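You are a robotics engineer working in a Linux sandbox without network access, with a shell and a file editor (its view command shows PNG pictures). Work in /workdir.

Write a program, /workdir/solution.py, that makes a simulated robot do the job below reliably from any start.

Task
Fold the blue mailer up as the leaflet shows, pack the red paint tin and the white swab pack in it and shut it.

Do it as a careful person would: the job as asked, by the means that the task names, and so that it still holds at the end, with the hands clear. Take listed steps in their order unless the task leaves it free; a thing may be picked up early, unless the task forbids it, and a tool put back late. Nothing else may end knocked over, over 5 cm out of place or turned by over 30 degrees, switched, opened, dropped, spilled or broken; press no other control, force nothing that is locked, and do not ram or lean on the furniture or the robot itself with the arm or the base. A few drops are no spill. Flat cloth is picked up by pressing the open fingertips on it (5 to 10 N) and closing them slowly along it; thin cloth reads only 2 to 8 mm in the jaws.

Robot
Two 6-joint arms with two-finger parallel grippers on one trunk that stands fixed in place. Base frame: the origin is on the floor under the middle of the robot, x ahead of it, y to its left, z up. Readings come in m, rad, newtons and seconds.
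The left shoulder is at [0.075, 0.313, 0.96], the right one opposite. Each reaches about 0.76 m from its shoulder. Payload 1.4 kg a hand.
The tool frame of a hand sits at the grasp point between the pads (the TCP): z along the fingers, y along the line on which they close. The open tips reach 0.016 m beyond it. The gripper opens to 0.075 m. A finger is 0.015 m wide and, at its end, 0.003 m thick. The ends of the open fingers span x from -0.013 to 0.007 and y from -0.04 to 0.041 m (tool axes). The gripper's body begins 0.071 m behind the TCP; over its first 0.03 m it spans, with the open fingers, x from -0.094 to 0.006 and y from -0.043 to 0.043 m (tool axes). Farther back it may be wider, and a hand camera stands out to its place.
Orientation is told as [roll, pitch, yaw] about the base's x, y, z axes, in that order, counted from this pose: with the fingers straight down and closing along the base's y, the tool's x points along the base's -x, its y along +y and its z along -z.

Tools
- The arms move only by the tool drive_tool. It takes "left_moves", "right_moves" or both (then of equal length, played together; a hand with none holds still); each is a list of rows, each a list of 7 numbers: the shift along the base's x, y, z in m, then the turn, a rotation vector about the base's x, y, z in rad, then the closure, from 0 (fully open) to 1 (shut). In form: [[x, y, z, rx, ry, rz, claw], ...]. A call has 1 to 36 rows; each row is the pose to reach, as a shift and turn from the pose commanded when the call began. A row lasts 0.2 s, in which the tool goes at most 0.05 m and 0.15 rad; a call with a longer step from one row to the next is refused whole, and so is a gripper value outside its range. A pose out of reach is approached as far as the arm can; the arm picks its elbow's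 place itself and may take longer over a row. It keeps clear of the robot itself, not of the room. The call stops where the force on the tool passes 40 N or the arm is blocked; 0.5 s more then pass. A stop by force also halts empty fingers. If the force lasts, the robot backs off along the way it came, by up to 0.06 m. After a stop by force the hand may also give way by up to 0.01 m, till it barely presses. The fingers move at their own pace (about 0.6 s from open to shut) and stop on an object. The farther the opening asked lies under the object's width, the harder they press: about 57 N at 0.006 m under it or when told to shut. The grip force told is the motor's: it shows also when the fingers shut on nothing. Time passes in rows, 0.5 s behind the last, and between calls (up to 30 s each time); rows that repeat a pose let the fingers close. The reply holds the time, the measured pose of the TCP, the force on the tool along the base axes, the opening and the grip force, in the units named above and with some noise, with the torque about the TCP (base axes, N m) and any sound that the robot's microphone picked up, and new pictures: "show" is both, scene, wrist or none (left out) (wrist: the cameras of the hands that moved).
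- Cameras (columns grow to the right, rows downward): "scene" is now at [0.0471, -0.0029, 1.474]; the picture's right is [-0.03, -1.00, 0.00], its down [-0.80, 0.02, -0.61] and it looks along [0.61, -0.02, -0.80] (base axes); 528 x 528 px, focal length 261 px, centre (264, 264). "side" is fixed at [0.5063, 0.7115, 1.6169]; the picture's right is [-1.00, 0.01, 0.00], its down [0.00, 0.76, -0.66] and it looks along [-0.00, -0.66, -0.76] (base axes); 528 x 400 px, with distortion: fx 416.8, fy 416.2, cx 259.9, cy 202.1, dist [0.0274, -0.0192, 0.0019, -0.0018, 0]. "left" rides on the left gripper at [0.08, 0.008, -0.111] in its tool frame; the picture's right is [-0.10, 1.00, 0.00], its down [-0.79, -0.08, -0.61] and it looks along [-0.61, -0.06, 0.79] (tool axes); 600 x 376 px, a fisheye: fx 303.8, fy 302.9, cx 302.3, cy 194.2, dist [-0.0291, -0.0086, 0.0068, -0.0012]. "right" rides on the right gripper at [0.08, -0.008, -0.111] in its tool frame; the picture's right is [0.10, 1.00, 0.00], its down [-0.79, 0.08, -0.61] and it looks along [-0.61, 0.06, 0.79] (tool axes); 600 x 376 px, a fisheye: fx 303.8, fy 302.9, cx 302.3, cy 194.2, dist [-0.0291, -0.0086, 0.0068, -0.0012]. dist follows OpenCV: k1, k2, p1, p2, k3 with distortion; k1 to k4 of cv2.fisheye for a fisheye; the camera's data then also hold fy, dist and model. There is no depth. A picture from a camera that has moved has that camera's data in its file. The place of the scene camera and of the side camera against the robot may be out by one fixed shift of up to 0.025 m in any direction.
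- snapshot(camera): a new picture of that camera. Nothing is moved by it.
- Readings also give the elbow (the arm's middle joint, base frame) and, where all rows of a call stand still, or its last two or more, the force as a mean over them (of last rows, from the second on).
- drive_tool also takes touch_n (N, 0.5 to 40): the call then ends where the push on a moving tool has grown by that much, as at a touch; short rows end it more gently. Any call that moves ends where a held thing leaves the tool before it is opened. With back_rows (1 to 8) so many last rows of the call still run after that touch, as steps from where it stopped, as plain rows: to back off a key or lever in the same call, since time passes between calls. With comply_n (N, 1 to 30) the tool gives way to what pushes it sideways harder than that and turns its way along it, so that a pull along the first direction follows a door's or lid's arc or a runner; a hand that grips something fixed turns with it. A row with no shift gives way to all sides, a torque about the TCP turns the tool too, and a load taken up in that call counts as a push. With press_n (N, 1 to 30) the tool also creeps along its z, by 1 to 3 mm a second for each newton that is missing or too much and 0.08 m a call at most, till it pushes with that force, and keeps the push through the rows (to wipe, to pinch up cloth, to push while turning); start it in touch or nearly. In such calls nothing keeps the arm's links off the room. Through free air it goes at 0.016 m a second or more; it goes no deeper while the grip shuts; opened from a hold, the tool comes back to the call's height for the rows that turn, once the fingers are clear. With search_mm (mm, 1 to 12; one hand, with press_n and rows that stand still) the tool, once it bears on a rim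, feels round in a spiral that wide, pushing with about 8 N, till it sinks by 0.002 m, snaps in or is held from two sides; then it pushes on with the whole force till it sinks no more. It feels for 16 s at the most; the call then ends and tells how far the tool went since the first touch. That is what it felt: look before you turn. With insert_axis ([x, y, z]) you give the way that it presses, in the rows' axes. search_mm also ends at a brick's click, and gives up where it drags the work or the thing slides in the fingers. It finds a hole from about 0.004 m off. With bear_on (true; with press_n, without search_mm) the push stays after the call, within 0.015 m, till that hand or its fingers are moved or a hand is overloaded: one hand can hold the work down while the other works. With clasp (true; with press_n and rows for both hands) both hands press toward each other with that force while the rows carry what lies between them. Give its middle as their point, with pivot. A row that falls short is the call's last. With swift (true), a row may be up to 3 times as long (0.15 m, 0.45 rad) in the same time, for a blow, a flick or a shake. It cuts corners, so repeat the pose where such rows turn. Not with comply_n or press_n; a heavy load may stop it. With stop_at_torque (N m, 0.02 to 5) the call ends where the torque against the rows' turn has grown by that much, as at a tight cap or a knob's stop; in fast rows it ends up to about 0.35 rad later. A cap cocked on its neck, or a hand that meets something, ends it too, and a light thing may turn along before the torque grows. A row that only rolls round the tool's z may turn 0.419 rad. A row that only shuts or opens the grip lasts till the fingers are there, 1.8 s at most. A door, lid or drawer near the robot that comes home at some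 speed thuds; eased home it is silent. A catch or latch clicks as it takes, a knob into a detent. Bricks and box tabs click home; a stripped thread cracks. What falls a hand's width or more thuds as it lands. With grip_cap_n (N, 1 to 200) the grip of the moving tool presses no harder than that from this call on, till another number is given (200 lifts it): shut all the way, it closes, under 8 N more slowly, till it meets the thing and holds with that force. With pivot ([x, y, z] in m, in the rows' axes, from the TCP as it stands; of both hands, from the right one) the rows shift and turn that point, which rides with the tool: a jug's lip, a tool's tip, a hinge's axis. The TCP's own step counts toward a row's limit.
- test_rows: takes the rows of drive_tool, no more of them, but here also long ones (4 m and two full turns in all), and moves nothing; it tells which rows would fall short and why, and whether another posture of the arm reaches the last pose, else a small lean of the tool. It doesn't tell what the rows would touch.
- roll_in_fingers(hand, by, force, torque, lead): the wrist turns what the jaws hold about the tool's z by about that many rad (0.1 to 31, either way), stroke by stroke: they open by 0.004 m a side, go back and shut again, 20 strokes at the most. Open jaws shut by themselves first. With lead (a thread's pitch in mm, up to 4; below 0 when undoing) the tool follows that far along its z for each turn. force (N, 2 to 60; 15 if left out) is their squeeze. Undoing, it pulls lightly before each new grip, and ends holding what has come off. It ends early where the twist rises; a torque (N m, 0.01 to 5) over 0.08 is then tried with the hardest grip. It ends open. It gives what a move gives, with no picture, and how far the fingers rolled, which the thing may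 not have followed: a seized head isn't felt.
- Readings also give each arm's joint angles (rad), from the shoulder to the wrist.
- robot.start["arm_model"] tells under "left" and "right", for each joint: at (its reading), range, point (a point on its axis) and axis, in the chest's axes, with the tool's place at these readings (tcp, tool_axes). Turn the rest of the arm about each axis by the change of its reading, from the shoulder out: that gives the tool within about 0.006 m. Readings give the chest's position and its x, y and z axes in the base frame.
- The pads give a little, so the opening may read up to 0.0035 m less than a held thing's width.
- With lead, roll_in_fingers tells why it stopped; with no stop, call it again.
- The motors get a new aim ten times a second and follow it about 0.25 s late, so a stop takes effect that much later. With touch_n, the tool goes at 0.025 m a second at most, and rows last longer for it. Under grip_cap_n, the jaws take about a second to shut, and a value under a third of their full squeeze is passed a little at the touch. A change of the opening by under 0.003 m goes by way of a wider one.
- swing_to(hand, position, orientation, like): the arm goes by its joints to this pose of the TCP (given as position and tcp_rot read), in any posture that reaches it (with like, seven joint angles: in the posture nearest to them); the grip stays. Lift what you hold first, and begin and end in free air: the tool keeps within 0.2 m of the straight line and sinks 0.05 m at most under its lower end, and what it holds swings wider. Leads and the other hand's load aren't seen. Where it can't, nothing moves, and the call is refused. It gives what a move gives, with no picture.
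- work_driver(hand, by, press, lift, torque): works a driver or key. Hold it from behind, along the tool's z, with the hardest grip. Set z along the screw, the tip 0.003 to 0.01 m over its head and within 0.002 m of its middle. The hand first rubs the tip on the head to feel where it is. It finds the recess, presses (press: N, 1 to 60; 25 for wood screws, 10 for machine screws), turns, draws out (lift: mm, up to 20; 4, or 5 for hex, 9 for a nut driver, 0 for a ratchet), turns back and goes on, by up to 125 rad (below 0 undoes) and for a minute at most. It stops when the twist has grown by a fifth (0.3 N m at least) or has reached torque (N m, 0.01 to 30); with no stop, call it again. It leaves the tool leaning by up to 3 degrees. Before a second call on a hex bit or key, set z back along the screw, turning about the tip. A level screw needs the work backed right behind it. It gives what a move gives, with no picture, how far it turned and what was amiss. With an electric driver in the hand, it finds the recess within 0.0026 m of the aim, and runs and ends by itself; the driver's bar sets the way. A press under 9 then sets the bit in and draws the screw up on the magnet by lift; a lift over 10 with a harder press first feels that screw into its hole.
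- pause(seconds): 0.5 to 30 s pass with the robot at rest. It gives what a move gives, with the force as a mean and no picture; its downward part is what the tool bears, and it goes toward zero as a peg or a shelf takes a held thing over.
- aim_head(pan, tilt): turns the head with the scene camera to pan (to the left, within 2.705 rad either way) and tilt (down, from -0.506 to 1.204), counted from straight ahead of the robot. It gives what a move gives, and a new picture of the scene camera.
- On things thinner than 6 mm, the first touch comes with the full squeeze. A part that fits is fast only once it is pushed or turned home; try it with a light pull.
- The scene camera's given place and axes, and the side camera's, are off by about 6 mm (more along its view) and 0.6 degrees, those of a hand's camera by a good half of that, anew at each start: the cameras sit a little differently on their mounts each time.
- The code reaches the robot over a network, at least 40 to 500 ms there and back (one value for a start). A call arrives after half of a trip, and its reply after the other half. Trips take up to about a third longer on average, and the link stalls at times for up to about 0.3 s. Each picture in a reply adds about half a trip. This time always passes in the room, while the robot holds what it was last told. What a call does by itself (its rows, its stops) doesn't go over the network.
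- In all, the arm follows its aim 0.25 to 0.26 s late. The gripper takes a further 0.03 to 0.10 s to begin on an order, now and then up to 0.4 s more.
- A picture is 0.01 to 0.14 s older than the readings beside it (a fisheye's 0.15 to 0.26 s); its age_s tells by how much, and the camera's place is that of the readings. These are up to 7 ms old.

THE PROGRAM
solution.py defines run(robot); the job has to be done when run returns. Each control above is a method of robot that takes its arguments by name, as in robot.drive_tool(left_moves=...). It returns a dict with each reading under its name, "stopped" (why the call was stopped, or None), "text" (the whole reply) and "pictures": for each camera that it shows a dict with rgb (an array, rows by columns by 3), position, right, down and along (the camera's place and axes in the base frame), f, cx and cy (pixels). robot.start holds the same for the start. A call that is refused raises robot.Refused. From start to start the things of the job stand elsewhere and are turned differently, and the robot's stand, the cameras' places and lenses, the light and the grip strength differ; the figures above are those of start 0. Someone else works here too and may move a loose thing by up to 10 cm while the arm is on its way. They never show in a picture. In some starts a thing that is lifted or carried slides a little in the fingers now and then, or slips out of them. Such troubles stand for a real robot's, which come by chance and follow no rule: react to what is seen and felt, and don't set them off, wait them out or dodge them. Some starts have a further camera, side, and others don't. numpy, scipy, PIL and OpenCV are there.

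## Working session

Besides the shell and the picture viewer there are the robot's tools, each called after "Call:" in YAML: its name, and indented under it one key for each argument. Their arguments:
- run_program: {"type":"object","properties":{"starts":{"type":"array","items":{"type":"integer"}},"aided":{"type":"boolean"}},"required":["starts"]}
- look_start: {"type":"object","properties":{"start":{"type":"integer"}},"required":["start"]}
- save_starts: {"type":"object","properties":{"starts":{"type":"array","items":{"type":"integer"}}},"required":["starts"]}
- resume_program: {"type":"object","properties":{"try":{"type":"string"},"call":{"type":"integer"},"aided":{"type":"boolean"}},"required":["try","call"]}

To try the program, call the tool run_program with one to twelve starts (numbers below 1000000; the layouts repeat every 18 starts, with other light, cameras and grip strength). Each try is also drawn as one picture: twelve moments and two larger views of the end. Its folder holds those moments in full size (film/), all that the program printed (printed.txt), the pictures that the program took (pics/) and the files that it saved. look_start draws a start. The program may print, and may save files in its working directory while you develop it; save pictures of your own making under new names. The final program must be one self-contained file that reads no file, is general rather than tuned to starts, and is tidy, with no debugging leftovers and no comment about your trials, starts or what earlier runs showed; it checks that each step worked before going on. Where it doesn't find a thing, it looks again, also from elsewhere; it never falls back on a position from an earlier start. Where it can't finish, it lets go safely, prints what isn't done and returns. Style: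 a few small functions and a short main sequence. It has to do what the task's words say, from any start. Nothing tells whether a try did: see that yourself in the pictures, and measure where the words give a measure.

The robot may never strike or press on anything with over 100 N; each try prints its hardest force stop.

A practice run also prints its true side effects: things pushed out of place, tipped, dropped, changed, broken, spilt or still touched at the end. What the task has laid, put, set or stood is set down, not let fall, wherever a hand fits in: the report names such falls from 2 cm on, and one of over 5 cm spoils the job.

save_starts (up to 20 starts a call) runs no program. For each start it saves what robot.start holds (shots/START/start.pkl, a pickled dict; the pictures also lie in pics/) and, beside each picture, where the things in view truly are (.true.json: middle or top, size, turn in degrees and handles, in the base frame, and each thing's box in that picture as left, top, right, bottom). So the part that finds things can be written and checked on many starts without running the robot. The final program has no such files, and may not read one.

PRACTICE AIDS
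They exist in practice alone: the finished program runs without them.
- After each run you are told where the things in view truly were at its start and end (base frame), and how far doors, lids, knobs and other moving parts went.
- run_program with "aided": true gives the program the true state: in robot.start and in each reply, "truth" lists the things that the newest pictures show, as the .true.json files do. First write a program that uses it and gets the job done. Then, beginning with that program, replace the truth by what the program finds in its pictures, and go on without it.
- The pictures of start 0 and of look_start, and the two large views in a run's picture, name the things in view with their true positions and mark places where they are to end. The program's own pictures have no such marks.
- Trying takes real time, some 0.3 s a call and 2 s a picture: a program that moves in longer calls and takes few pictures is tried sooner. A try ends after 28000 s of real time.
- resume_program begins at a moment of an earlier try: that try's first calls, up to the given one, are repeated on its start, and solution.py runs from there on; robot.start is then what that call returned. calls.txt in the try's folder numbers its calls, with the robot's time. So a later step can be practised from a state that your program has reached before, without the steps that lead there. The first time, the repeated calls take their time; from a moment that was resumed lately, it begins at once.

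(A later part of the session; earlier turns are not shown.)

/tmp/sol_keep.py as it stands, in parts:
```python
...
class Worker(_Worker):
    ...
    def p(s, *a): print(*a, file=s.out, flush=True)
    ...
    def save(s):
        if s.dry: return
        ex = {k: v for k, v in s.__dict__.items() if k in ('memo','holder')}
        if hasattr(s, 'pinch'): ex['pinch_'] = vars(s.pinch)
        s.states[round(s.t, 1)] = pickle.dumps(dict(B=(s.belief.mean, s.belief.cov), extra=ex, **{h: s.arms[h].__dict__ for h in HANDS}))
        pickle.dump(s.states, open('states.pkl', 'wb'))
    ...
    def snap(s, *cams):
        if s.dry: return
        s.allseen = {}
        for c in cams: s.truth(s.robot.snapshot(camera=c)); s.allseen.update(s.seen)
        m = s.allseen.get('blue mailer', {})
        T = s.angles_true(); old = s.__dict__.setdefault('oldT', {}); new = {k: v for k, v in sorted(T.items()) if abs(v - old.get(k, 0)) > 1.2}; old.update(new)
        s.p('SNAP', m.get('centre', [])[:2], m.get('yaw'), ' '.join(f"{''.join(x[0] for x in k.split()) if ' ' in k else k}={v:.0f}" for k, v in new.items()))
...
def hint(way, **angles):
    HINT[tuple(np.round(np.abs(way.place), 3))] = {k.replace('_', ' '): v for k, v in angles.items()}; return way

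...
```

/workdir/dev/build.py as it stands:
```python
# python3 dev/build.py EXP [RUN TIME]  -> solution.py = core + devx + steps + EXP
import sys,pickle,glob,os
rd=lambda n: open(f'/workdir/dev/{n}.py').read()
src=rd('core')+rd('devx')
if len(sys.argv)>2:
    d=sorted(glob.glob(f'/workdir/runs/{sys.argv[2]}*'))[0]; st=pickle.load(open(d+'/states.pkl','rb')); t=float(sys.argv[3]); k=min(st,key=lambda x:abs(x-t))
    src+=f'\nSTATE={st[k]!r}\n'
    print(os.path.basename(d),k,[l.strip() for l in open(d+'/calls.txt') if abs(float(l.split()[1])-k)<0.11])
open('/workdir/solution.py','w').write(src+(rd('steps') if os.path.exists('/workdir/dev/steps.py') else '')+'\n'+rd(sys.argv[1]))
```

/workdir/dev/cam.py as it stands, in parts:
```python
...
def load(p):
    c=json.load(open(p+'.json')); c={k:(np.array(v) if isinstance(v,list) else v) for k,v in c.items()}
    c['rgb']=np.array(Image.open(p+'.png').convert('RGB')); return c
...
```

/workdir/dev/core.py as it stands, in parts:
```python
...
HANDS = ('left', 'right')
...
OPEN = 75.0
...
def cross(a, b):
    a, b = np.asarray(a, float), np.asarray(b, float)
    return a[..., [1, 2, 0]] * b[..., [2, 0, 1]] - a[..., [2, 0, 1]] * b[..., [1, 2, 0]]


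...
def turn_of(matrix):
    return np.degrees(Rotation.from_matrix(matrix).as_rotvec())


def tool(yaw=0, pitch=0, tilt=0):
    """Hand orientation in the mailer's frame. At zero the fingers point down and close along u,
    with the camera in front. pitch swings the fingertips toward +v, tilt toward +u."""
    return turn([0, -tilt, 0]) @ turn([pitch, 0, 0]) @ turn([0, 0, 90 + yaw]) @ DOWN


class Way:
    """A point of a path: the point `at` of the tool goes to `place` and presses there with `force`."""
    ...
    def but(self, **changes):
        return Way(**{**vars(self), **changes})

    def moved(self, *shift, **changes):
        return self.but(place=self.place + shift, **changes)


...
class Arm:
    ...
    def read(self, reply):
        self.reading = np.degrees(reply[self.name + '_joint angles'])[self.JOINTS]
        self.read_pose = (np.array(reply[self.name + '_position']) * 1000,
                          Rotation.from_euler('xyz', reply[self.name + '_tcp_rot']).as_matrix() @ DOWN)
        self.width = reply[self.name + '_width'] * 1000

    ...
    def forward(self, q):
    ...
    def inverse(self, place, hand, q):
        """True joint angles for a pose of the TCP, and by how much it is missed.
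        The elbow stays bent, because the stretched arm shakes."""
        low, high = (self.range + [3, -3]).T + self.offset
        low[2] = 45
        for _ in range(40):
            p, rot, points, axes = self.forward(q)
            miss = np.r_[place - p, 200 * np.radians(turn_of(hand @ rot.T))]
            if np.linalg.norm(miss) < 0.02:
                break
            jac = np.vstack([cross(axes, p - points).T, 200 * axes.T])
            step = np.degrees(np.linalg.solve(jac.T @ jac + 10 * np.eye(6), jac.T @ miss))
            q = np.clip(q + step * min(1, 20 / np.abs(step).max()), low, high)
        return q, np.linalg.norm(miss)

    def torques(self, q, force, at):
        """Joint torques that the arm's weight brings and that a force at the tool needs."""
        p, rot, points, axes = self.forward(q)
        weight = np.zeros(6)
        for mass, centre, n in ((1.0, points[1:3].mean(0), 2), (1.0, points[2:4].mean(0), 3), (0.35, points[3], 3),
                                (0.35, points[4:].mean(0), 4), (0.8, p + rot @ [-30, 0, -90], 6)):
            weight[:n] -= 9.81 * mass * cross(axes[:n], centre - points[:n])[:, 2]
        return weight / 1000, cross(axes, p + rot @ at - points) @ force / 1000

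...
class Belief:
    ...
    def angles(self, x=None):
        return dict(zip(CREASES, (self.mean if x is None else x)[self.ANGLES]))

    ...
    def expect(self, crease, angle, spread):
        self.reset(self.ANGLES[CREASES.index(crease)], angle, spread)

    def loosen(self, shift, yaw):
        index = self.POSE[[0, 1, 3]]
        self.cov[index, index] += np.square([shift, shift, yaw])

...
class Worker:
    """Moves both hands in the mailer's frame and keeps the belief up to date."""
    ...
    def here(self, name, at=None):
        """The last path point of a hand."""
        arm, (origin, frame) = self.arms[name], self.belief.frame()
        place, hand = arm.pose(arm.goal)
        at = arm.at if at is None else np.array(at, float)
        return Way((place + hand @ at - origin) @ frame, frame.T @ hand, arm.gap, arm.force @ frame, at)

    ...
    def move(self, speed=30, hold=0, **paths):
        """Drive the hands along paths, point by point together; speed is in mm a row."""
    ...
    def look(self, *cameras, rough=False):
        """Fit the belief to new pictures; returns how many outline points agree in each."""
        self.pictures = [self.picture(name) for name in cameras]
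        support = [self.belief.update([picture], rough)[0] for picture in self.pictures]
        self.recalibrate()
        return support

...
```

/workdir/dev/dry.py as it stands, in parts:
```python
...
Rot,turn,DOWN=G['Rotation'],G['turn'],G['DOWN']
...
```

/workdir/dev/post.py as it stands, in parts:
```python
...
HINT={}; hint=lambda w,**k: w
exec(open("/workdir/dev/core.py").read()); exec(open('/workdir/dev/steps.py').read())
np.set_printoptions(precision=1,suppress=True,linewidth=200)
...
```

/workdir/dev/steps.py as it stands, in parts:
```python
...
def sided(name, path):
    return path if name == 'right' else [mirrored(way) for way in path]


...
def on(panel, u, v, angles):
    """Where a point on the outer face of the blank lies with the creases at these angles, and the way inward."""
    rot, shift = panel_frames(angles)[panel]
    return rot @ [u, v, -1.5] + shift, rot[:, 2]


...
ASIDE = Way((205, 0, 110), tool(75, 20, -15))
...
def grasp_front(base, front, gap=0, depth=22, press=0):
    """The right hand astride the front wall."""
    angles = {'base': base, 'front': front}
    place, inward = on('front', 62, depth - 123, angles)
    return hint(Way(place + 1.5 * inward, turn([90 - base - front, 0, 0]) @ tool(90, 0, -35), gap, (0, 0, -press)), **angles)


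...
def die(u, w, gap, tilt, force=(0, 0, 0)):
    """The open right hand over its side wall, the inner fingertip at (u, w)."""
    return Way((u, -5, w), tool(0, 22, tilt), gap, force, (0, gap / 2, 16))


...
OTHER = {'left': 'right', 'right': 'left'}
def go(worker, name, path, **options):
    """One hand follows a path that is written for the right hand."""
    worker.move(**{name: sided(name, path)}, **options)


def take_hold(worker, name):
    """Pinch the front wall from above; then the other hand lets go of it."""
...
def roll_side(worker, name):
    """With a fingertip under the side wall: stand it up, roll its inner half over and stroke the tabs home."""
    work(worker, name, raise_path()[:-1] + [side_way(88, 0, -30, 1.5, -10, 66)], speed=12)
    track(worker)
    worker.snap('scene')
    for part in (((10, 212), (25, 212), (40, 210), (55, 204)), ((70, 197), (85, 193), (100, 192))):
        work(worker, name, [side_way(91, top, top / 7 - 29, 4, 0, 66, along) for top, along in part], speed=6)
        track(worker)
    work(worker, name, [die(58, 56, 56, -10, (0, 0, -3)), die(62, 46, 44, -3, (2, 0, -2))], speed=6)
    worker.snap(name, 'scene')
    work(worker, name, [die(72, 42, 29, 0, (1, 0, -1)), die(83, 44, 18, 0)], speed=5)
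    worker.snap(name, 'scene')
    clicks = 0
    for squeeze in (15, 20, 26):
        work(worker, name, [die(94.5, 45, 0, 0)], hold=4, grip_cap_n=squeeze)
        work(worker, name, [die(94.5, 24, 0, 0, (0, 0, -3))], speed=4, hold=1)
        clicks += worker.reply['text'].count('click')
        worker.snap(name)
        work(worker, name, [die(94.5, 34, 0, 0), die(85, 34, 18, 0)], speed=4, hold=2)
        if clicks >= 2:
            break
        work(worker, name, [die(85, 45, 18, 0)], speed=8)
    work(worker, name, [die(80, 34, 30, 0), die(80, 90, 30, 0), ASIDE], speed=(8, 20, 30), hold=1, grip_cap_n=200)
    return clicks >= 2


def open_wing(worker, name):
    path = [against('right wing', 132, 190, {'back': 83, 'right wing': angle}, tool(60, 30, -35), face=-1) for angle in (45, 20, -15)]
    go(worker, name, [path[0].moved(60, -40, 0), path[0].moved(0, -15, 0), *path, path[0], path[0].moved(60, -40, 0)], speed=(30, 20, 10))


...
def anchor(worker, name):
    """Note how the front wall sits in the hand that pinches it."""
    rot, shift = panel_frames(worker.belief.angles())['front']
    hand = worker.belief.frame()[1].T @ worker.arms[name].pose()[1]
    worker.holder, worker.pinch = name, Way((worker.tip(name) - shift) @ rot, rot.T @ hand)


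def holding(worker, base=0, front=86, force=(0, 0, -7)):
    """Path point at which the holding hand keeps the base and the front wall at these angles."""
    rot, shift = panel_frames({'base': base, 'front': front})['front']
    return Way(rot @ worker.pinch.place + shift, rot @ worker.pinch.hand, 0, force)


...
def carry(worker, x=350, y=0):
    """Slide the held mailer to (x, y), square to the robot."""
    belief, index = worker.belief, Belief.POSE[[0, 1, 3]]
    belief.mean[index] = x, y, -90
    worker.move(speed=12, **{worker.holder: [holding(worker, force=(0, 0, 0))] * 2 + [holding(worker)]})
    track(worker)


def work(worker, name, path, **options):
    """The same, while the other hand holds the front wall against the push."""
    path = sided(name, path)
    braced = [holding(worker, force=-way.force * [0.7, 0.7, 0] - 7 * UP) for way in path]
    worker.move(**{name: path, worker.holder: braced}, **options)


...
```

```bash
cd /workdir
python3 - <<'E'
s=open('dev/steps.py').read()
a=s.index("    work(worker, name, [die(72, 42, 29"); b=s.index("def open_wing")
s=s[:a]+'''    return lock_side(worker, name)


def lock_side(worker, name):
    """Squeeze the rolled side wall flat, then stroke its inner half down until both tabs click."""
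    work(worker, name, [die(68, 32, 34, 0, (2, 0, -1)), die(76, 28, 26, 0, (1, 0, 0)), die(83, 27, 18, 0)], speed=6)
    clicks = 0
    for squeeze in (10, 13, 16):
        work(worker, name, [die(94.5, 29, 0, 0)], hold=3, grip_cap_n=45)
        clicks += worker.reply['text'].count('click')
        worker.snap(name)
        work(worker, name, [die(94.5, 29, 0, 0)] * 2 + [die(94.5, 14, 0, 0, (0, 0, -squeeze / 2))], speed=4, hold=1, grip_cap_n=squeeze)
        clicks += worker.reply['text'].count('click')
        worker.snap(name)
        work(worker, name, [die(94.5, 22, 0, 0), die(85, 24, 18, 0)], speed=4, hold=2)
        if clicks >= 2:
            break
    work(worker, name, [die(80, 30, 30, 0), die(80, 90, 30, 0), ASIDE], speed=(8, 20, 30), hold=1, grip_cap_n=200)
    return clicks >= 2


'''+s[b:]
open('dev/steps.py','w').write(s)
E
cat > dev/e25.py <<'E'
def run(robot):
    w=Worker(robot); B=w.belief; name='right'
    w.p(lock_side(w,name))
    for k,a in {' outer':90,' top':82,' inner':97}.items(): B.expect(name+k,a,3)
    B.loosen(3,1); w.look(name,'scene')
E
python3 dev/build.py e25 058 362.2
```

```text
058_start10 362.2 ['166 362.2 s drive_tool']
```

Call:
resume_program:
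  try: "058_start10"
  call: 166
  aided: true

```text
start 10: the program ran to its end; ended at 378 s after 9 calls; force stops 0; side effects: kit box front is still touched; picture: runs/059_start10/film.png
truly, at the start (base frame, m): blue mailer middle [0.344, -0.004, 0.741], turned -76.0 degrees; red paint tin middle [0.382, 0.308, 0.749], turned 156.0 degrees; blue mailer inside top [0.348, -0.003, 0.743], turned -76.0 degrees; white swab pack middle [0.27, -0.332, 0.75], turned -10.0 degrees; blue mailer right wall top middle [0.385, -0.166, 0.741], turned to 0.0 degrees (shut 90.0, open 0.0); blue mailer right inner wall middle [0.394, -0.2, 0.741], turned to 0.0 degrees (shut 90.0, open 0.0); blue mailer right outer wall middle [0.376, -0.131, 0.741], turned to -0.0 degrees (shut 90.0, open 0.0); blue mailer right front ear middle [0.287, -0.144, 0.741], turned to -0.0 degrees (shut 90.0, open 0.0); blue mailer right back ear middle [0.461, -0.1, 0.741], turned to 0.0 degrees (shut 90.0, open 0.0); blue mailer left front ear middle [0.227, 0.091, 0.741], turned to -0.0 degrees (shut 90.0, open 0.0); blue mailer left outer wall middle [0.312, 0.123, 0.741], turned to -0.0 degrees (shut 90.0, open 0.0); blue mailer left wall top middle [0.303, 0.157, 0.741], turned to 0.0 degrees (shut 90.0, open 0.0); blue mailer front wall middle [0.256, -0.027, 0.741], turned to 0.0 degrees (shut 90.0, open 0.0); blue mailer left inner wall middle [0.294, 0.192, 0.741], turned to 0.0 degrees (shut 90.0, open 0.0); blue mailer left back ear middle [0.402, 0.135, 0.741], turned to 0.0 degrees (shut 90.0, open 0.0); blue mailer back wall middle [0.433, 0.018, 0.741], turned to -0.0 degrees (shut 90.0, open 0.0)
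truly, at the end (base frame, m): blue mailer middle [0.351, 0.004, 0.741], turned -89.0 degrees; red paint tin middle [0.382, 0.308, 0.749], turned 156.0 degrees; blue mailer inside top [0.355, 0.004, 0.743], turned -89.0 degrees; white swab pack middle [0.27, -0.332, 0.75], turned -10.0 degrees; blue mailer left front ear middle [0.314, 0.098, 0.774], turned to 89.5 degrees (shut 90.0, open 0.0); blue mailer left inner wall middle [0.349, 0.096, 0.776], turned to 99.7 degrees (shut 90.0, open 0.0); blue mailer left wall top middle [0.349, 0.099, 0.807], turned to 79.6 degrees (shut 90.0, open 0.0); blue mailer left outer wall middle [0.349, 0.103, 0.774], turned to 89.6 degrees (shut 90.0, open 0.0); blue mailer front wall middle [0.29, 0.003, 0.774], turned to 86.0 degrees (shut 90.0, open 0.0); blue mailer right lid wing middle [0.417, -0.105, 0.865], turned to 12.6 degrees (shut 90.0, open 0.0); blue mailer right wall top middle [0.353, -0.091, 0.807], turned to 81.5 degrees (shut 90.0, open 0.0); blue mailer right outer wall middle [0.353, -0.094, 0.774], turned to 89.6 degrees (shut 90.0, open 0.0); blue mailer back wall middle [0.412, 0.006, 0.774], turned to 86.1 degrees (shut 90.0, open 0.0); blue mailer right inner wall middle [0.353, -0.087, 0.776], turned to 97.8 degrees (shut 90.0, open 0.0); blue mailer right front ear middle [0.318, -0.092, 0.774], turned to 89.5 degrees (shut 90.0, open 0.0); blue mailer right back ear middle [0.388, -0.09, 0.774], turned to 89.5 degrees (shut 90.0, open 0.0)
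truly, parts that move: blue mailer right wall top turns from 90 (shut) to 0 (open) degrees: 0 at the start, 0 to 89.7 on the way, 81.5 at the end; blue mailer right inner wall turns from 90 (shut) to 0 (open) degrees: 0 at the start, 0 to 110.7 on the way, 97.8 at the end; blue mailer right outer wall turns from 90 (shut) to 0 (open) degrees: -0 at the start, -0 to 90.4 on the way, 89.6 at the end; blue mailer right front ear turns from 90 (shut) to 0 (open) degrees: -0 at the start, -0 to 90 on the way, 89.5 at the end; blue mailer right back ear turns from 90 (shut) to 0 (open) degrees: 0 at the start, 0 to 97.2 on the way, 89.5 at the end; blue mailer left front ear turns from 90 (shut) to 0 (open) degrees: -0 at the start, -0 to 89.5 on the way, 89.5 at the end; blue mailer left outer wall turns from 90 (shut) to 0 (open) degrees: -0 at the start, -0 to 89.6 on the way, 89.6 at the end; blue mailer left wall top turns from 90 (shut) to 0 (open) degrees: 0 at the start, 0 to 79.7 on the way, 79.6 at the end
```

```bash
cd /workdir; cat $(ls -d runs/* | tail -1)/out.txt | cut -c1-230
```

```text
t=364.4 R 80,-4,30 e -3,1,3 F 1,-1,-4 w20 L e 1,1,-1
t=366.1 R 94,-4,31 e 0,0,2 F 4,-3,-1 w9 L e 1,1,-1
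SNAP [0.351, 0.004] -89.0 front=86 lbe=90 lfe=90 li=100 lo=90 lt=80 rbe=90 rfe=90 ri=111 ro=90 rt=69 rw=13
t=369.7 R 94,-3,24 e -1,2,10 F -1,3,-16 w9 L e 0,1,-2
   >>  ['heard: click, click']
SNAP [0.351, 0.004] -89.0 ri=98 rt=82
t=372.4 R 87,-6,23 e 2,-2,-2 F -1,1,1 w18 L e 0,1,-1
t=376.7 R 207,1,110 e 2,1,0 F 1,-2,0 w0 L e 0,0,-1
True
LOOK ('right', 'scene') [66, 210] [357.9   4.1 741.4 -88.5] true [0.351, 0.004, 0.741] -89.0 front=88/86.0 back=83/86.1 lfe=77/89.5 lbe=92/? lo=89/89.6 lt=82/79.6 li=97/99.7 rfe=80/89.5 rbe=92/89.5 rw=17/12.6 ro=89/89.6 rt=82/81.5
```

```bash
cd /workdir
python3 - <<'E'
from PIL import Image
import glob
a=Image.open('shots/10/pics/000_scene.png'); 
fs=sorted(glob.glob('runs/059*/pics/*.png')); print(fs[-3:])
s=Image.open(fs[-1]); r=Image.open(fs[-2]).rotate(180)
l=Image.open('runs/053_start10/pics/088_scene.png')
W=Image.new('RGB',(1500,500)); W.paste(l.crop((190,90,340,205)).resize((600,460),Image.LANCZOS),(0,0)); W.paste(s.crop((150,140,380,350)).resize((440,400),Image.LANCZOS),(600,0)); W.paste(r.crop((70,0,530,376)),(1040,0)); W.save('pics/a.png')
E
python3 - <<'E'
import json
T=json.load(open('/workdir/shots/10/pics/000_scene.true.json'))
for t in (T['things'] if isinstance(T,dict) else T):
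    if 'tin' in t['name'] or 'swab' in t['name'] or 'inside' in t['name']: print(t)
E
```

```text
['runs/059_start10/pics/213_right.png', 'runs/059_start10/pics/216_right.png', 'runs/059_start10/pics/217_scene.png']
{'name': 'red paint tin', 'centre': [0.382, 0.308, 0.749], 'size': [0.12, 0.052, 0.019], 'yaw': 156.0, 'tilt': 0, 'foot_top_z': [0.74, 0.759], 'box': [149, 240, 181, 276]}
{'name': 'blue mailer inside', 'top': [0.348, -0.003, 0.743], 'size': [0.152, 0.091], 'yaw': -76.0}
{'name': 'white swab pack', 'centre': [0.27, -0.332, 0.75], 'size': [0.082, 0.05, 0.02], 'yaw': -10.0, 'tilt': 0, 'foot_top_z': [0.74, 0.76], 'box': [350, 266, 368, 292]}
```

View /workdir/pics/a.png

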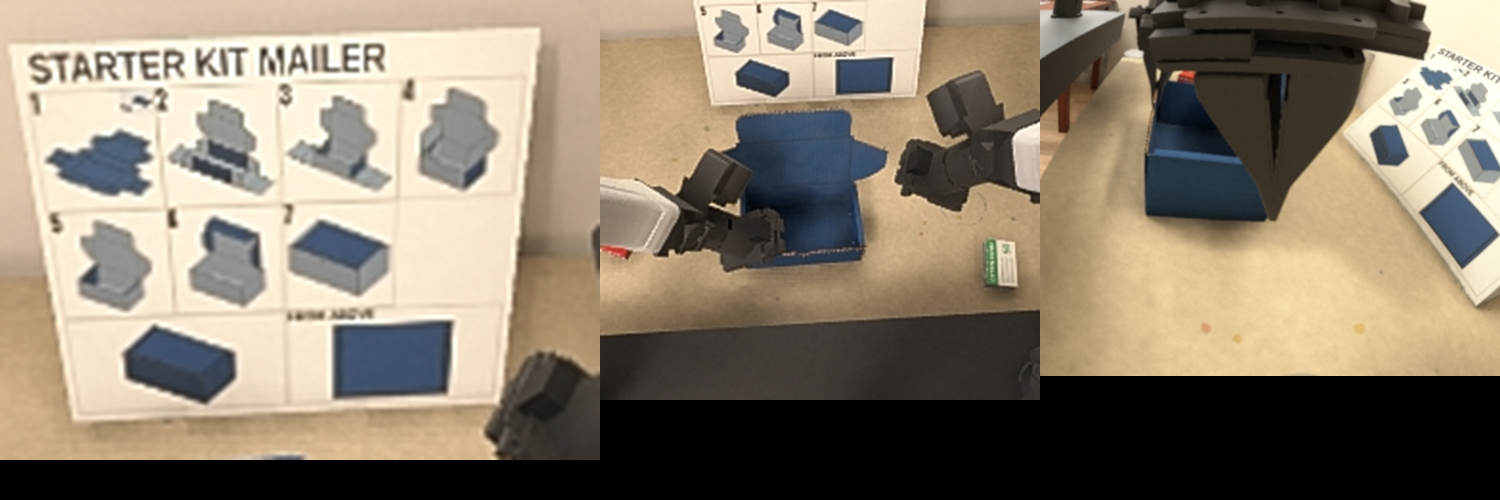

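```bash
cd /workdir; cat >> dev/steps.py <<'E'


def fold_wing(worker, name):
    """One finger swings a wing of the lid round; with the other behind the lid, the hand then pinches it nearly flat."""
    slope, path = worker.belief.angles()['back'], []
    hand = tool(90, slope - 90, -70)
    for angle in (0, 20, 40, 60, 80, 100, 115, 130, 145, 158, 168):
        place, inward = on('right wing', 133, 196, {'back': slope, 'right wing': angle})
        gap = min(64, 4 + 46 * np.sin(np.radians(angle)) + max(0, 135 - angle) / 2 + 60 * (angle < 90))
        path.append(hint(Way(place - 1.5 * inward, hand, gap, 1.5 * inward * (angle < 120), (0, gap / 2 + 1.5, 16)), right_wing=angle))
    first = path[0].moved(0, 15, 0, force=np.zeros(3))
    wide = path[-1].moved(0, -54, 0, gap=OPEN, at=(0, OPEN / 2 + 1.5, 16))
    go(worker, name, [first.moved(70, -20, 0), first.moved(35, 0, 0), first])
    work(worker, name, path[:6], speed=10)
    worker.snap(name, 'scene')
    work(worker, name, path[6:], speed=8, hold=1)
    worker.snap(name, 'scene')
    go(worker, name, [wide, wide.moved(80, 0, 15), ASIDE.moved(0, 0, 30)], speed=(12, 25, 30), hold=1)
    worker.belief.expect(name + ' wing', 92, 8)


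def grasp_tuck(slope, lid, tuck, gap=0, out=0):
    """The right hand astride the side edge of the tuck flap."""
    place, inward = on('tuck', 62 + out, 278, {'back': slope, 'lid': lid, 'tuck': tuck})
    return hint(Way(place + 1.5 * inward, turn([slope + lid + tuck - 90, 0, 0]) @ tool(-90, 0, -80), gap), lid=lid, tuck=tuck)


def fold_tuck(worker, name, peak=110):
    """Pinch the tuck flap and bend it over; then, with the other hand out of the way, bend the lid forward by it."""
    slope, other = worker.belief.angles()['back'], OTHER[name]
    go(worker, name, [grasp_tuck(slope, 0, 0, 40, out) for out in (110, 40, 0)], speed=(30, 25, 12))
    go(worker, name, [grasp_tuck(slope, 0, 0)], hold=2)
    worker.snap(name, 'scene')
    work(worker, name, [grasp_tuck(slope, 0, angle) for angle in np.linspace(15, peak, 7)], speed=10, hold=1)
    worker.snap(name, 'scene')
    release_front(worker)
    go(worker, name, [grasp_tuck(slope, lid, np.interp(lid, (0, 45), (peak, 62))) for lid in (10, 20, 30, 40, 50, 62)], speed=10, hold=1)
    worker.snap(name, other, 'scene')
    go(worker, name, [grasp_tuck(slope, lid, 58) for lid in (50, 40, 32)], speed=10)
    go(worker, name, [grasp_tuck(slope, 32, 58, 24), grasp_tuck(slope, 32, 58, 24, 50), grasp_tuck(slope, 32, 58, 24, 110), ASIDE], speed=(8, 15, 30), hold=1)
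    worker.belief.expect('lid', 30, 10)
    worker.belief.expect('tuck', 58, 10)


def release_front(worker):
    name, above = worker.holder, grasp_front(0, 90, 30, -25)
    worker.move(**{name: [holding(worker, force=(0, 0, 0))]}, hold=1)
    worker.move(**{name: [worker.here(name).but(gap=30)]}, hold=1)
    go(worker, name, [above, above.moved(50, 0, 40), ASIDE], speed=(12, 25, 30), hold=1)
E
cat > dev/e26.py <<'E'
def run(robot):
    w=Worker(robot); B=w.belief
    B.expect('back',86,1)
    if w.dry:
        for k,a in {'front':88,'left front ear':90,'left back ear':90,'right front ear':90,'right back ear':90,'right wing':12}.items(): B.expect(k,a,1)
        for n in HANDS:
            for k,a in {' outer':90,' top':82,' inner':97}.items(): B.expect(n+k,a,3)
        w.move(right=[ASIDE], left=sided('left',[grasp_front(0,88)])); anchor(w,'left')
    carry(w,370); w.look('right','scene')
    fold_wing(w,'right'); w.look('right','scene')
    take_hold(w,'right'); B.loosen(3,2); w.look('left','scene'); anchor(w,'right'); carry(w,370)
    fold_wing(w,'left'); w.look('left','scene')
    fold_tuck(w,'left'); B.loosen(8,3); w.look('left','right','scene',rough=True)
E
python3 dev/build.py e26 059 376.7; python3 dev/dry.py 10 c x=350
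```

```text
059_start10 376.7 ['173 376.7 s drive_tool']
time 90
leg 5 {'r': [203, 67, 138]} {} [r joint3 3]
t=9.4 R 133,87,138 e 0,0,0 F 0,0,0 w64 MISS 13
leg 15 {'r': [60, 31, 141], 'l': [-62, -62, 43]} {'right wing': 130} [r tip/right wing -13]
leg 16 {'r': [51, 40, 140], 'l': [-62, -62, 43]} {'right wing': 145} [r finger/right wing -13]
leg 17 {'r': [45, 49, 140], 'l': [-62, -62, 43]} {'right wing': 158} [r tip/right wing -13] [r finger/right wing -13]
leg 18 {'r': [43, 56, 139], 'l': [-62, -62, 43]} {'right wing': 168} [r tip/lid -12] [r tip/right wing -13] [r finger/lid -13] [r finger/tuck -13] [r finger/right wing -10]
leg 19 {'r': [43, 2, 139]} {} [r finger/right wing -13] [r body/right wing -12]
leg 33 {'l': [-203, 67, 138]} {} [l joint3 3]
t=34 L -133,87,138 e 0,0,0 F 0,0,0 w64 MISS 13
leg 43 {'l': [-60, 31, 141], 'r': [62, -62, 43]} {'left wing': 130} [l tip/left wing -13]
leg 44 {'l': [-51, 40, 140], 'r': [62, -62, 43]} {'left wing': 145} [l finger/left wing -13]
leg 45 {'l': [-45, 49, 140], 'r': [62, -62, 43]} {'left wing': 158} [l tip/left wing -13] [l finger/left wing -13]
leg 46 {'l': [-43, 56, 139], 'r': [62, -62, 43]} {'left wing': 168} [l tip/lid -12] [l tip/left wing -13] [l finger/lid -13] [l finger/tuck -13] [l finger/left wing -10]
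leg 47 {'l': [-43, 2, 139]} {} [l finger/left wing -13] [l body/left wing -13]
leg 50 {'l': [-172, 74, 220]} {'lid': 0, 'tuck': 0} [l joint3 3]
leg 51 {'l': [-102, 74, 220]} {'lid': 0, 'tuck': 0} [l joint4 8]
leg 52 {'l': [-62, 74, 220]} {'lid': 0, 'tuck': 0} [l joint5 3]
t=52 L -62,64,218 e 0,0,0 F 0,0,0 w40 MISS 540
leg 53 {'l': [-62, 74, 220]} {'lid': 0, 'tuck': 0} [l joint5 3] [l tip/tuck -12]
t=59.4 L -62,64,218 e 0,0,0 F 0,0,0 w3 MISS 50
leg 54 {'l': [-62, 64, 219], 'r': [62, -62, 43]} {'lid': 0, 'tuck': 15} [l joint5 3] [l tip/tuck -7]
leg 55 {'l': [-62, 54, 216], 'r': [62, -62, 43]} {'lid': 0, 'tuck': 31} [l joint5 3] [l tip/tuck -7]
leg 56 {'l': [-62, 45, 210], 'r': [62, -62, 43]} {'lid': 0, 'tuck': 47} [l joint5 7] [l tip/tuck -7]
leg 57 {'l': [-62, 38, 201], 'r': [62, -62, 43]} {'lid': 0, 'tuck': 62} [l tip/tuck -7]
leg 58 {'l': [-62, 34, 192], 'r': [62, -62, 43]} {'lid': 0, 'tuck': 78} [l tip/tuck -7]
leg 59 {'l': [-62, 33, 181], 'r': [62, -62, 43]} {'lid': 0, 'tuck': 94} [l joint3 4] [l tip/tuck -7]
leg 60 {'l': [-62, 34, 170], 'r': [62, -62, 43]} {'lid': 0, 'tuck': 110} [l joint3 3] [l tip/tuck -7] [l finger/left wing -2]
t=64.2 L -62,33,153 e 0,0,0 F 0,0,0 w3 MISS 42 R e 0,0,0
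leg 61 {'r': [62, -62, 43]} {} [l finger/left wing -2]
leg 62 {'r': [62, -62, 43]} {} [l finger/left wing -2]
leg 63 {'r': [62, -59, 90]} {'base': 0, 'front': 90} [l finger/left wing -2]
leg 64 {'r': [112, -59, 130]} {} [l finger/left wing -2]
leg 65 {'r': [205, 0, 110]} {} [l finger/left wing -2]
leg 66 {'l': [-62, 14, 170]} {'lid': 10, 'tuck': 99} [l joint3 3] [l finger/left wing -2] [l tip/tuck -7]
leg 67 {'l': [-62, -6, 167]} {'lid': 20, 'tuck': 89} [l joint3 3] [l tip/tuck -7]
leg 68 {'l': [-62, -25, 160]} {'lid': 30, 'tuck': 78} [l joint3 3] [l tip/tuck -7]
leg 69 {'l': [-62, -42, 150]} {'lid': 40, 'tuck': 67} [l joint3 3] [l tip/left wing -4] [l tip/tuck -7]
leg 70 {'l': [-62, -56, 134]} {'lid': 50, 'tuck': 62} [l joint3 3] [l tip/tuck -7]
leg 71 {'l': [-62, -68, 108]} {'lid': 62, 'tuck': 62} [l joint3 3] [l plate 10] [l tip/tuck -7]
t=77 L -77,-140,43 e 0,0,0 F 0,0,0 w3 MISS 222
leg 72 {'l': [-62, -57, 137]} {'lid': 50, 'tuck': 58} [l joint3 3] [l body/table 0] [l plate 11] [l tip/tuck -7]
leg 73 {'l': [-62, -43, 157]} {'lid': 40, 'tuck': 58} [l joint3 3] [l plate 9] [l tip/tuck -7]
leg 74 {'l': [-62, -29, 171]} {'lid': 32, 'tuck': 58} [l joint3 3] [l tip/tuck -7]
t=83.4 L -63,-32,155 e 0,0,0 F 0,0,0 w3 MISS 142
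leg 75 {'l': [-62, -29, 171]} {'lid': 32, 'tuck': 58} [l joint3 3] [l tip/tuck -13]
leg 76 {'l': [-112, -29, 171]} {'lid': 32, 'tuck': 58} [l joint3 3] [l tip/tuck -3]
leg 77 {'l': [-172, -29, 171]} {'lid': 32, 'tuck': 58} [l joint3 3]
t=90 L -205,0,110 e 0,0,0 F 0,0,0 w3 MISS 38
```

```bash
cd /workdir; cat > /tmp/q.py <<'E'
import sys; sys.path.insert(0,'/workdir/dev')
from post import *
a=ARM['right']; print(a.range.T)
def J(way,x0,y0=0):
    o=np.array([x0,y0,740.]); fr=turn([0,0,-90]); p=way.place-way.hand@way.at
    q,m=a.inverse(o+fr@p,fr@way.hand,np.array([20,40,90,20,40,0.])); return q,m
def g(lid,tuck,yaw,T,u=62,d=278):
    place,inw=on('tuck',u,d,{'back':86,'lid':lid,'tuck':tuck}); return Way(place+1.5*inw,turn([86+lid+tuck-90,0,0])@tool(yaw,0,-T))
for x0 in (370,430):
  for yaw in (90,-90):
    for T in (20,40,60,80):
        out=[]
        for lid,tuck in ((-25,0),(0,0),(0,55),(0,110),(30,80),(60,60)):
            q,m=J(g(lid,tuck,yaw,T),x0); out.append('%4.0f,%3.0f,%4.0f%s'%(q[3],q[4],q[5],'!' if m>1 else ' '))
        print(x0,yaw,T,' | '.join(out))
for T in (50,60,70):
    print(T,[ (np.round(J(Way((u,87,138),tool(90,-4,-T)),x0)[0][3:]).tolist()) for x0 in (370,400) for u in (170,133,43)])
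E
python3 /tmp/q.py
```

```text
[[-148.  -88.    2.  -88.    2. -118.]
 [ 173.  118.  175.   88.  178.  118.]]
370 90 20   85, 61, -68! |   85, 71, -60! |   -3,107, -62  |  -85,121,-105! |  -85,132,-107! |  -85,175, -98!
370 90 40   85, 44, -69! |   66, 52, -63  |  -17, 79, -68  |  -85, 89,-100! |  -85, 84,-110! |   76,163,  77!
370 90 60   85, 26, -67! |   47, 32, -62  |  -30, 49, -72  |  -85, 54, -98! |  -85, 61,-108! |   35, 25,  70!
370 90 80   46,  9, -42  |    8, 13, -44  |  -50, 21, -68  |  -85, 23, -99! |  -85, 27,-100! |  -75, 14,-115!
370 -90 20   85, 64, 104! |   75, 70, 110  |  -10, 94, 109  |  -85,103,  81! |  -74,136, 115! |  -85, 38, -23!
370 -90 40   85, 46, 102! |   59, 50, 106  |  -24, 65, 103  |  -85, 69,  84! |  -85, 73,  81! |   -6,111,-103!
370 -90 60   85, 27, 103! |   41, 30, 107  |  -35, 39, 101  |  -85, 41,  85! |  -85, 43,  84! |  -85, 44,  77!
370 -90 80   34,  9, 115! |   -1, 12, 115! |  -50, 17, 107  |  -85, 18,  83! |  -85, 19,  82! |  -85, 21,  76!
430 90 20   85, 62, -70! |   85, 70, -63! |   -3,101, -66  |  -85,112,-102! |  -85,121,-105! |  -85,162, -97!
430 90 40   85, 44, -71! |   81, 51, -66! |  -16, 74, -72  |  -85, 82, -99! |  -85, 90,-100! |   45,163,  51!
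430 90 60   85, 26, -70! |   58, 32, -65  |  -27, 45, -74  |  -85, 50, -97! |  -85, 54, -98! |  -31, 13,-115!
430 90 80   72,  9, -47! |   20, 13, -48  |  -42, 19, -70  |  -85, 21, -99! |  -85, 23, -99! |  -85, 25,-107!
430 -90 20   85, 64, 103! |   85, 70, 108! |  -10, 90, 105  |  -85, 97,  83! |  -85,102,  82! |  -85,152, 115!
430 -90 40   85, 46, 101! |   70, 50, 104  |  -20, 62, 101  |  -85, 66,  85! |  -85, 69,  84! |  -85,107,  98!
430 -90 60   85, 27, 102! |   52, 30, 105  |  -28, 37,  99  |  -85, 39,  86! |  -85, 41,  85! |  -85, 42,  82!
430 -90 80   54,  9, 115! |   12, 12, 115! |  -40, 16, 106  |  -85, 17,  83! |  -85, 18,  83! |  -85, 19,  77!
50 [[63.0, 40.0, -91.0], [56.0, 40.0, -83.0], [42.0, 42.0, -65.0], [68.0, 40.0, -91.0], [61.0, 40.0, -83.0], [48.0, 42.0, -67.0]]
60 [[66.0, 30.0, -98.0], [55.0, 30.0, -88.0], [33.0, 32.0, -65.0], [70.0, 30.0, -98.0], [61.0, 30.0, -89.0], [40.0, 32.0, -67.0]]
70 [[74.0, 21.0, -111.0], [59.0, 20.0, -96.0], [22.0, 22.0, -62.0], [79.0, 21.0, -110.0], [64.0, 20.0, -97.0], [28.0, 22.0, -64.0]]
```

```bash
cd /workdir; python3 - <<'E'
s=open('dev/steps.py').read()
s=s.replace("hand = tool(90, slope - 90, -70)","hand = tool(90, slope - 90, -60)").replace("[first.moved(70, -20, 0), first.moved(35, 0, 0), first]","[first.moved(50, -30, 5), first.moved(30, 0, 0), first]")
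s=s.replace("on('tuck', 62 + out, 278,","on('tuck', 55 + out * 0.77, 278 + out * 0.64,").replace("tool(-90, 0, -80), gap)","tool(90, 0, -50), gap)")
a=s.index("    go(worker, name, [grasp_tuck(slope, 0, 0, 40"); b=s.index("def release_front")
s=s[:a]+'''    go(worker, name, [grasp_tuck(slope, 0, 0, 40, 45).moved(70, -20, -40)] + [grasp_tuck(slope, 0, 0, 40, out) for out in (45, 0)], speed=(30, 25, 12))
    go(worker, name, [grasp_tuck(slope, 0, 0)], hold=2)
    worker.snap(name, 'scene')
    work(worker, name, [grasp_tuck(slope, min(0, 88 - angle), angle) for angle in np.linspace(15, peak, 7)], speed=10, hold=1)
    worker.snap(name, 'scene')
    go(worker, name, [grasp_tuck(slope, 0, 60)], speed=10)
    release_front(worker)
    go(worker, name, [grasp_tuck(slope, lid, 53) for lid in (10, 20, 30, 36)], speed=10, hold=1)
    worker.snap(name, other, 'scene')
    go(worker, name, [grasp_tuck(slope, 17, 55)], speed=10)
    go(worker, name, [grasp_tuck(slope, 17, 55, 24), grasp_tuck(slope, 17, 55, 24, 45), grasp_tuck(slope, 17, 55, 24, 45).moved(80, 0, 0), ASIDE], speed=(8, 15, 30), hold=1)
    worker.belief.expect('lid', 17, 10)
    worker.belief.expect('tuck', 55, 10)


'''+s[b:]
s=s.replace("peak=110","peak=105")
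open('dev/steps.py','w').write(s)
E
python3 dev/build.py e26 059 376.7; python3 dev/dry.py 10 c x=350 | sed 's/\[. \(tip\|finger\)\/\(tuck\|lid\|left wing\|right wing\) -\(7\|1[0-3]\)\]//g' | grep "\[[lrh][ a]\|MISS\|time"
```

```text
059_start10 376.7 ['173 376.7 s drive_tool']
time 75
leg 11 {'r': [113, 30, 141], 'l': [-62, -62, 43]} {'right wing': 60} [r tip/right wing -3]
leg 12 {'r': [98, 24, 141], 'l': [-62, -62, 43]} {'right wing': 80} [r tip/right wing -3]
leg 13 {'r': [82, 23, 141], 'l': [-62, -62, 43]} {'right wing': 100} [r tip/right wing -3]
leg 14 {'r': [70, 26, 141], 'l': [-62, -62, 43]} {'right wing': 115} [r tip/right wing -3]
leg 19 {'r': [43, 2, 139]} {}  [r body/tuck 4]
leg 39 {'l': [-113, 30, 141], 'r': [62, -62, 43]} {'left wing': 60} [l tip/left wing -3]
leg 40 {'l': [-98, 24, 141], 'r': [62, -62, 43]} {'left wing': 80} [l tip/left wing -3]
leg 41 {'l': [-82, 23, 141], 'r': [62, -62, 43]} {'left wing': 100} [l tip/left wing -3]
leg 42 {'l': [-70, 26, 141], 'r': [62, -62, 43]} {'left wing': 115} [l tip/left wing -3]
leg 47 {'l': [-43, 2, 139]} {} [l finger/left wing -8] [l body/tuck 4]
leg 53 {'l': [-55, 74, 220]} {'lid': 0, 'tuck': 0} [l tip/tuck -8] [l finger/tuck -9]
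leg 54 {'l': [-55, 64, 219], 'r': [62, -62, 43]} {'lid': 0, 'tuck': 15} [l tip/tuck -8] [l finger/tuck -9]
leg 55 {'l': [-55, 54, 216], 'r': [62, -62, 43]} {'lid': 0, 'tuck': 30} [l tip/tuck -8] [l finger/tuck -9]
leg 56 {'l': [-55, 46, 210], 'r': [62, -62, 43]} {'lid': 0, 'tuck': 45} [l tip/tuck -8] [l finger/tuck -9]
leg 57 {'l': [-55, 39, 203], 'r': [62, -62, 43]} {'lid': 0, 'tuck': 60} [l tip/tuck -8] [l finger/tuck -9]
leg 58 {'l': [-55, 35, 194], 'r': [62, -62, 43]} {'lid': 0, 'tuck': 75} [l tip/tuck -8] [l finger/tuck -9]
leg 59 {'l': [-55, 37, 185], 'r': [62, -62, 43]} {'lid': -2, 'tuck': 90} [l joint3 3] [l tip/tuck -8] [l finger/tuck -9]
leg 60 {'l': [-55, 66, 178], 'r': [62, -62, 43]} {'lid': -17, 'tuck': 105} [l joint3 3] [l finger/left wing -5] [l tip/tuck -8] [l finger/tuck -9]
t=53.4 L -58,61,146 e 0,0,0 F 0,0,0 w3 MISS 52 R e 0,0,0
leg 61 {'l': [-55, 39, 203]} {'lid': 0, 'tuck': 60} [l finger/left wing -9] [l finger/tuck -9] [l tip/tuck -8]
leg 67 {'l': [-55, 18, 201]} {'lid': 10, 'tuck': 53} [l tip/tuck -8] [l finger/tuck -9]
leg 68 {'l': [-55, -5, 191]} {'lid': 20, 'tuck': 53} [l tip/tuck -8] [l finger/tuck -9]
leg 69 {'l': [-55, -25, 177]} {'lid': 30, 'tuck': 53} [l joint3 3] [l tip/tuck -8] [l finger/tuck -9] [l plate -38]
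leg 70 {'l': [-55, -36, 167]} {'lid': 36, 'tuck': 53} [l joint3 3] [l plate -49] [l tip/tuck -8] [l finger/tuck -9]
t=65.6 L -85,-62,44 e 0,0,0 F 0,0,0 w3 MISS 160
leg 71 {'l': [-55, 2, 193]} {'lid': 17, 'tuck': 55} [l plate -12] [l tip/tuck -8] [l finger/tuck -9]
t=74.8 L -205,0,110 e 0,0,0 F 0,0,0 w3 MISS 27
```

```bash
cd /workdir; python3 - <<'E'
s=open('dev/core.py').read()
a=s.index("        for _ in range(40):\n            p, rot, points, axes = self.forward(q)"); b=s.index("    def torques")
s=s[:a]+'''        free = np.ones(6, bool)
        for _ in range(40):
            p, rot, points, axes = self.forward(q)
            lever = 200 if free.all() else 40
            miss = np.r_[place - p, lever * np.radians(turn_of(hand @ rot.T))]
            jac = np.vstack([cross(axes, p - points).T, lever * axes.T]) * free
            step = np.degrees(np.linalg.solve(jac.T @ jac + 10 * np.eye(6), jac.T @ miss))
            if np.abs(step).max() < 0.003:
                break
            blocked = ((q <= low) & (step < 0)) | ((q >= high) & (step > 0))
            free &= ~blocked
            if not blocked.any():
                q = np.clip(q + step * min(1, 20 / np.abs(step).max()), low, high)
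        return q, np.linalg.norm(miss)

'''+s[b:]
s=s.replace("The elbow stays bent, because the stretched arm shakes.","The elbow stays bent, because the stretched arm shakes. At a joint's limit the place counts most.")
open('dev/core.py','w').write(s)
s=open('dev/steps.py').read()
s=s.replace("grasp_tuck(slope, min(0, 88 - angle), angle)","grasp_tuck(slope, -angle * 0.29, angle)").replace("peak=105","peak=112")
s=s.replace("""    go(worker, name, [grasp_tuck(slope, 0, 60)], speed=10)
    release_front(worker)
    go(worker, name, [grasp_tuck(slope, lid, 53) for lid in (10, 20, 30, 36)], speed=10, hold=1)
    worker.snap(name, other, 'scene')
    go(worker, name, [grasp_tuck(slope, 17, 55)], speed=10)
    go(worker, name, [grasp_tuck(slope, 17, 55, 24), grasp_tuck(slope, 17, 55, 24, 45), grasp_tuck(slope, 17, 55, 24, 45).moved(80, 0, 0), ASIDE], speed=(8, 15, 30), hold=1)
    worker.belief.expect('lid', 17, 10)
    worker.belief.expect('tuck', 55, 10)
""","""    work(worker, name, [grasp_tuck(slope, lid, tuck) for lid, tuck in ((-22, 90), (-10, 70), (0, 60), (8, 59))], speed=10, hold=1)
    worker.snap(name, 'scene')
    clear = grasp_tuck(slope, 4, 59, 24, 45)
    go(worker, name, [grasp_tuck(slope, 4, 59, 24), clear, clear.moved(80, 0, -20), ASIDE], speed=(8, 15, 30), hold=1)
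    worker.belief.expect('lid', 0, 10)
    worker.belief.expect('tuck', 59, 10)
""").replace("slope, other = worker.belief.angles()['back'], OTHER[name]","slope = worker.belief.angles()['back']")
open('dev/steps.py','w').write(s)
E
sed -i 's/,370)/,380)/g' dev/e26.py
python3 dev/build.py e26 059 376.7; python3 dev/dry.py 10 c x=350 | sed 's/\[. \(tip\|finger\)\/\(tuck\|lid\|left wing\|right wing\) -\([3789]\|1[0-3]\)\]//g' | grep "\[[lrh][ a]\|MISS\|time"
```

```text
059_start10 376.7 ['173 376.7 s drive_tool']
time 60
leg 19 {'r': [43, 2, 139]} {}  [r body/tuck 4]
leg 47 {'l': [-43, 2, 139]} {}  [l body/tuck 4]
```

Call:
resume_program:
  try: "059_start10"
  call: 173
  aided: true

```text
start 10: the program ran to its end; ended at 459 s after 44 calls; force stops 0; side effects: kit box front is still touched; picture: runs/060_start10/film.png
truly, at the start (base frame, m): blue mailer middle [0.344, -0.004, 0.741], turned -76.0 degrees; red paint tin middle [0.382, 0.308, 0.749], turned 156.0 degrees; blue mailer inside top [0.348, -0.003, 0.743], turned -76.0 degrees; white swab pack middle [0.27, -0.332, 0.75], turned -10.0 degrees; blue mailer right wall top middle [0.385, -0.166, 0.741], turned to 0.0 degrees (shut 90.0, open 0.0); blue mailer right inner wall middle [0.394, -0.2, 0.741], turned to 0.0 degrees (shut 90.0, open 0.0); blue mailer right outer wall middle [0.376, -0.131, 0.741], turned to -0.0 degrees (shut 90.0, open 0.0); blue mailer right front ear middle [0.287, -0.144, 0.741], turned to -0.0 degrees (shut 90.0, open 0.0); blue mailer right back ear middle [0.461, -0.1, 0.741], turned to 0.0 degrees (shut 90.0, open 0.0); blue mailer left front ear middle [0.227, 0.091, 0.741], turned to -0.0 degrees (shut 90.0, open 0.0); blue mailer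 left outer wall middle [0.312, 0.123, 0.741], turned to -0.0 degrees (shut 90.0, open 0.0); blue mailer left wall top middle [0.303, 0.157, 0.741], turned to 0.0 degrees (shut 90.0, open 0.0); blue mailer front wall middle [0.256, -0.027, 0.741], turned to 0.0 degrees (shut 90.0, open 0.0); blue mailer left inner wall middle [0.294, 0.192, 0.741], turned to 0.0 degrees (shut 90.0, open 0.0); blue mailer left back ear middle [0.402, 0.135, 0.741], turned to 0.0 degrees (shut 90.0, open 0.0); blue mailer back wall middle [0.433, 0.018, 0.741], turned to -0.0 degrees (shut 90.0, open 0.0)
truly, at the end (base frame, m): blue mailer middle [0.366, -0.004, 0.741], turned -90.0 degrees; red paint tin middle [0.382, 0.308, 0.749], turned 156.0 degrees; blue mailer inside top [0.37, -0.004, 0.743], turned -90.0 degrees; white swab pack middle [0.27, -0.332, 0.75], turned -10.0 degrees; blue mailer right front ear middle [0.332, -0.099, 0.775], turned to 89.5 degrees (shut 90.0, open 0.0); blue mailer right wall top middle [0.367, -0.099, 0.807], turned to 81.3 degrees (shut 90.0, open 0.0); blue mailer right inner wall middle [0.367, -0.095, 0.776], turned to 98.0 degrees (shut 90.0, open 0.0); blue mailer right outer wall middle [0.367, -0.102, 0.774], turned to 89.6 degrees (shut 90.0, open 0.0); blue mailer front wall middle [0.304, -0.004, 0.774], turned to 85.0 degrees (shut 90.0, open 0.0); blue mailer right back ear middle [0.399, -0.099, 0.772], turned to 89.5 degrees (shut 90.0, open 0.0); blue mailer right lid wing middle [0.392, -0.091, 0.86], turned to 88.5 degrees (shut 90.0, open 0.0); blue mailer left lid wing middle [0.414, 0.108, 0.864], turned to 0.7 degrees (shut 90.0, open 0.0); blue mailer left wall top middle [0.365, 0.091, 0.807], turned to 79.1 degrees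 (shut 90.0, open 0.0); blue mailer left outer wall middle [0.365, 0.095, 0.774], turned to 89.7 degrees (shut 90.0, open 0.0); blue mailer back wall middle [0.425, -0.003, 0.774], turned to 91.2 degrees (shut 90.0, open 0.0); blue mailer left front ear middle [0.33, 0.091, 0.775], turned to 89.5 degrees (shut 90.0, open 0.0)
truly, parts that move: blue mailer right wall top turns from 90 (shut) to 0 (open) degrees: 0 at the start, 0 to 89.7 on the way, 81.3 at the end; blue mailer right inner wall turns from 90 (shut) to 0 (open) degrees: 0 at the start, 0 to 110.7 on the way, 98 at the end; blue mailer right outer wall turns from 90 (shut) to 0 (open) degrees: -0 at the start, -0 to 90 on the way, 89.6 at the end; blue mailer right front ear turns from 90 (shut) to 0 (open) degrees: -0 at the start, -0 to 89.6 on the way, 89.5 at the end; blue mailer right back ear turns from 90 (shut) to 0 (open) degrees: 0 at the start, 0 to 89.6 on the way, 89.5 at the end; blue mailer left front ear turns from 90 (shut) to 0 (open) degrees: -0 at the start, -0 to 89.5 on the way, 89.5 at the end; blue mailer left outer wall turns from 90 (shut) to 0 (open) degrees: -0 at the start, -0 to 89.7 on the way, 89.7 at the end; blue mailer left wall top turns from 90 (shut) to 0 (open) degrees: 0 at the start, 0 to 79.6 on the way, 79.1 at the end
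```

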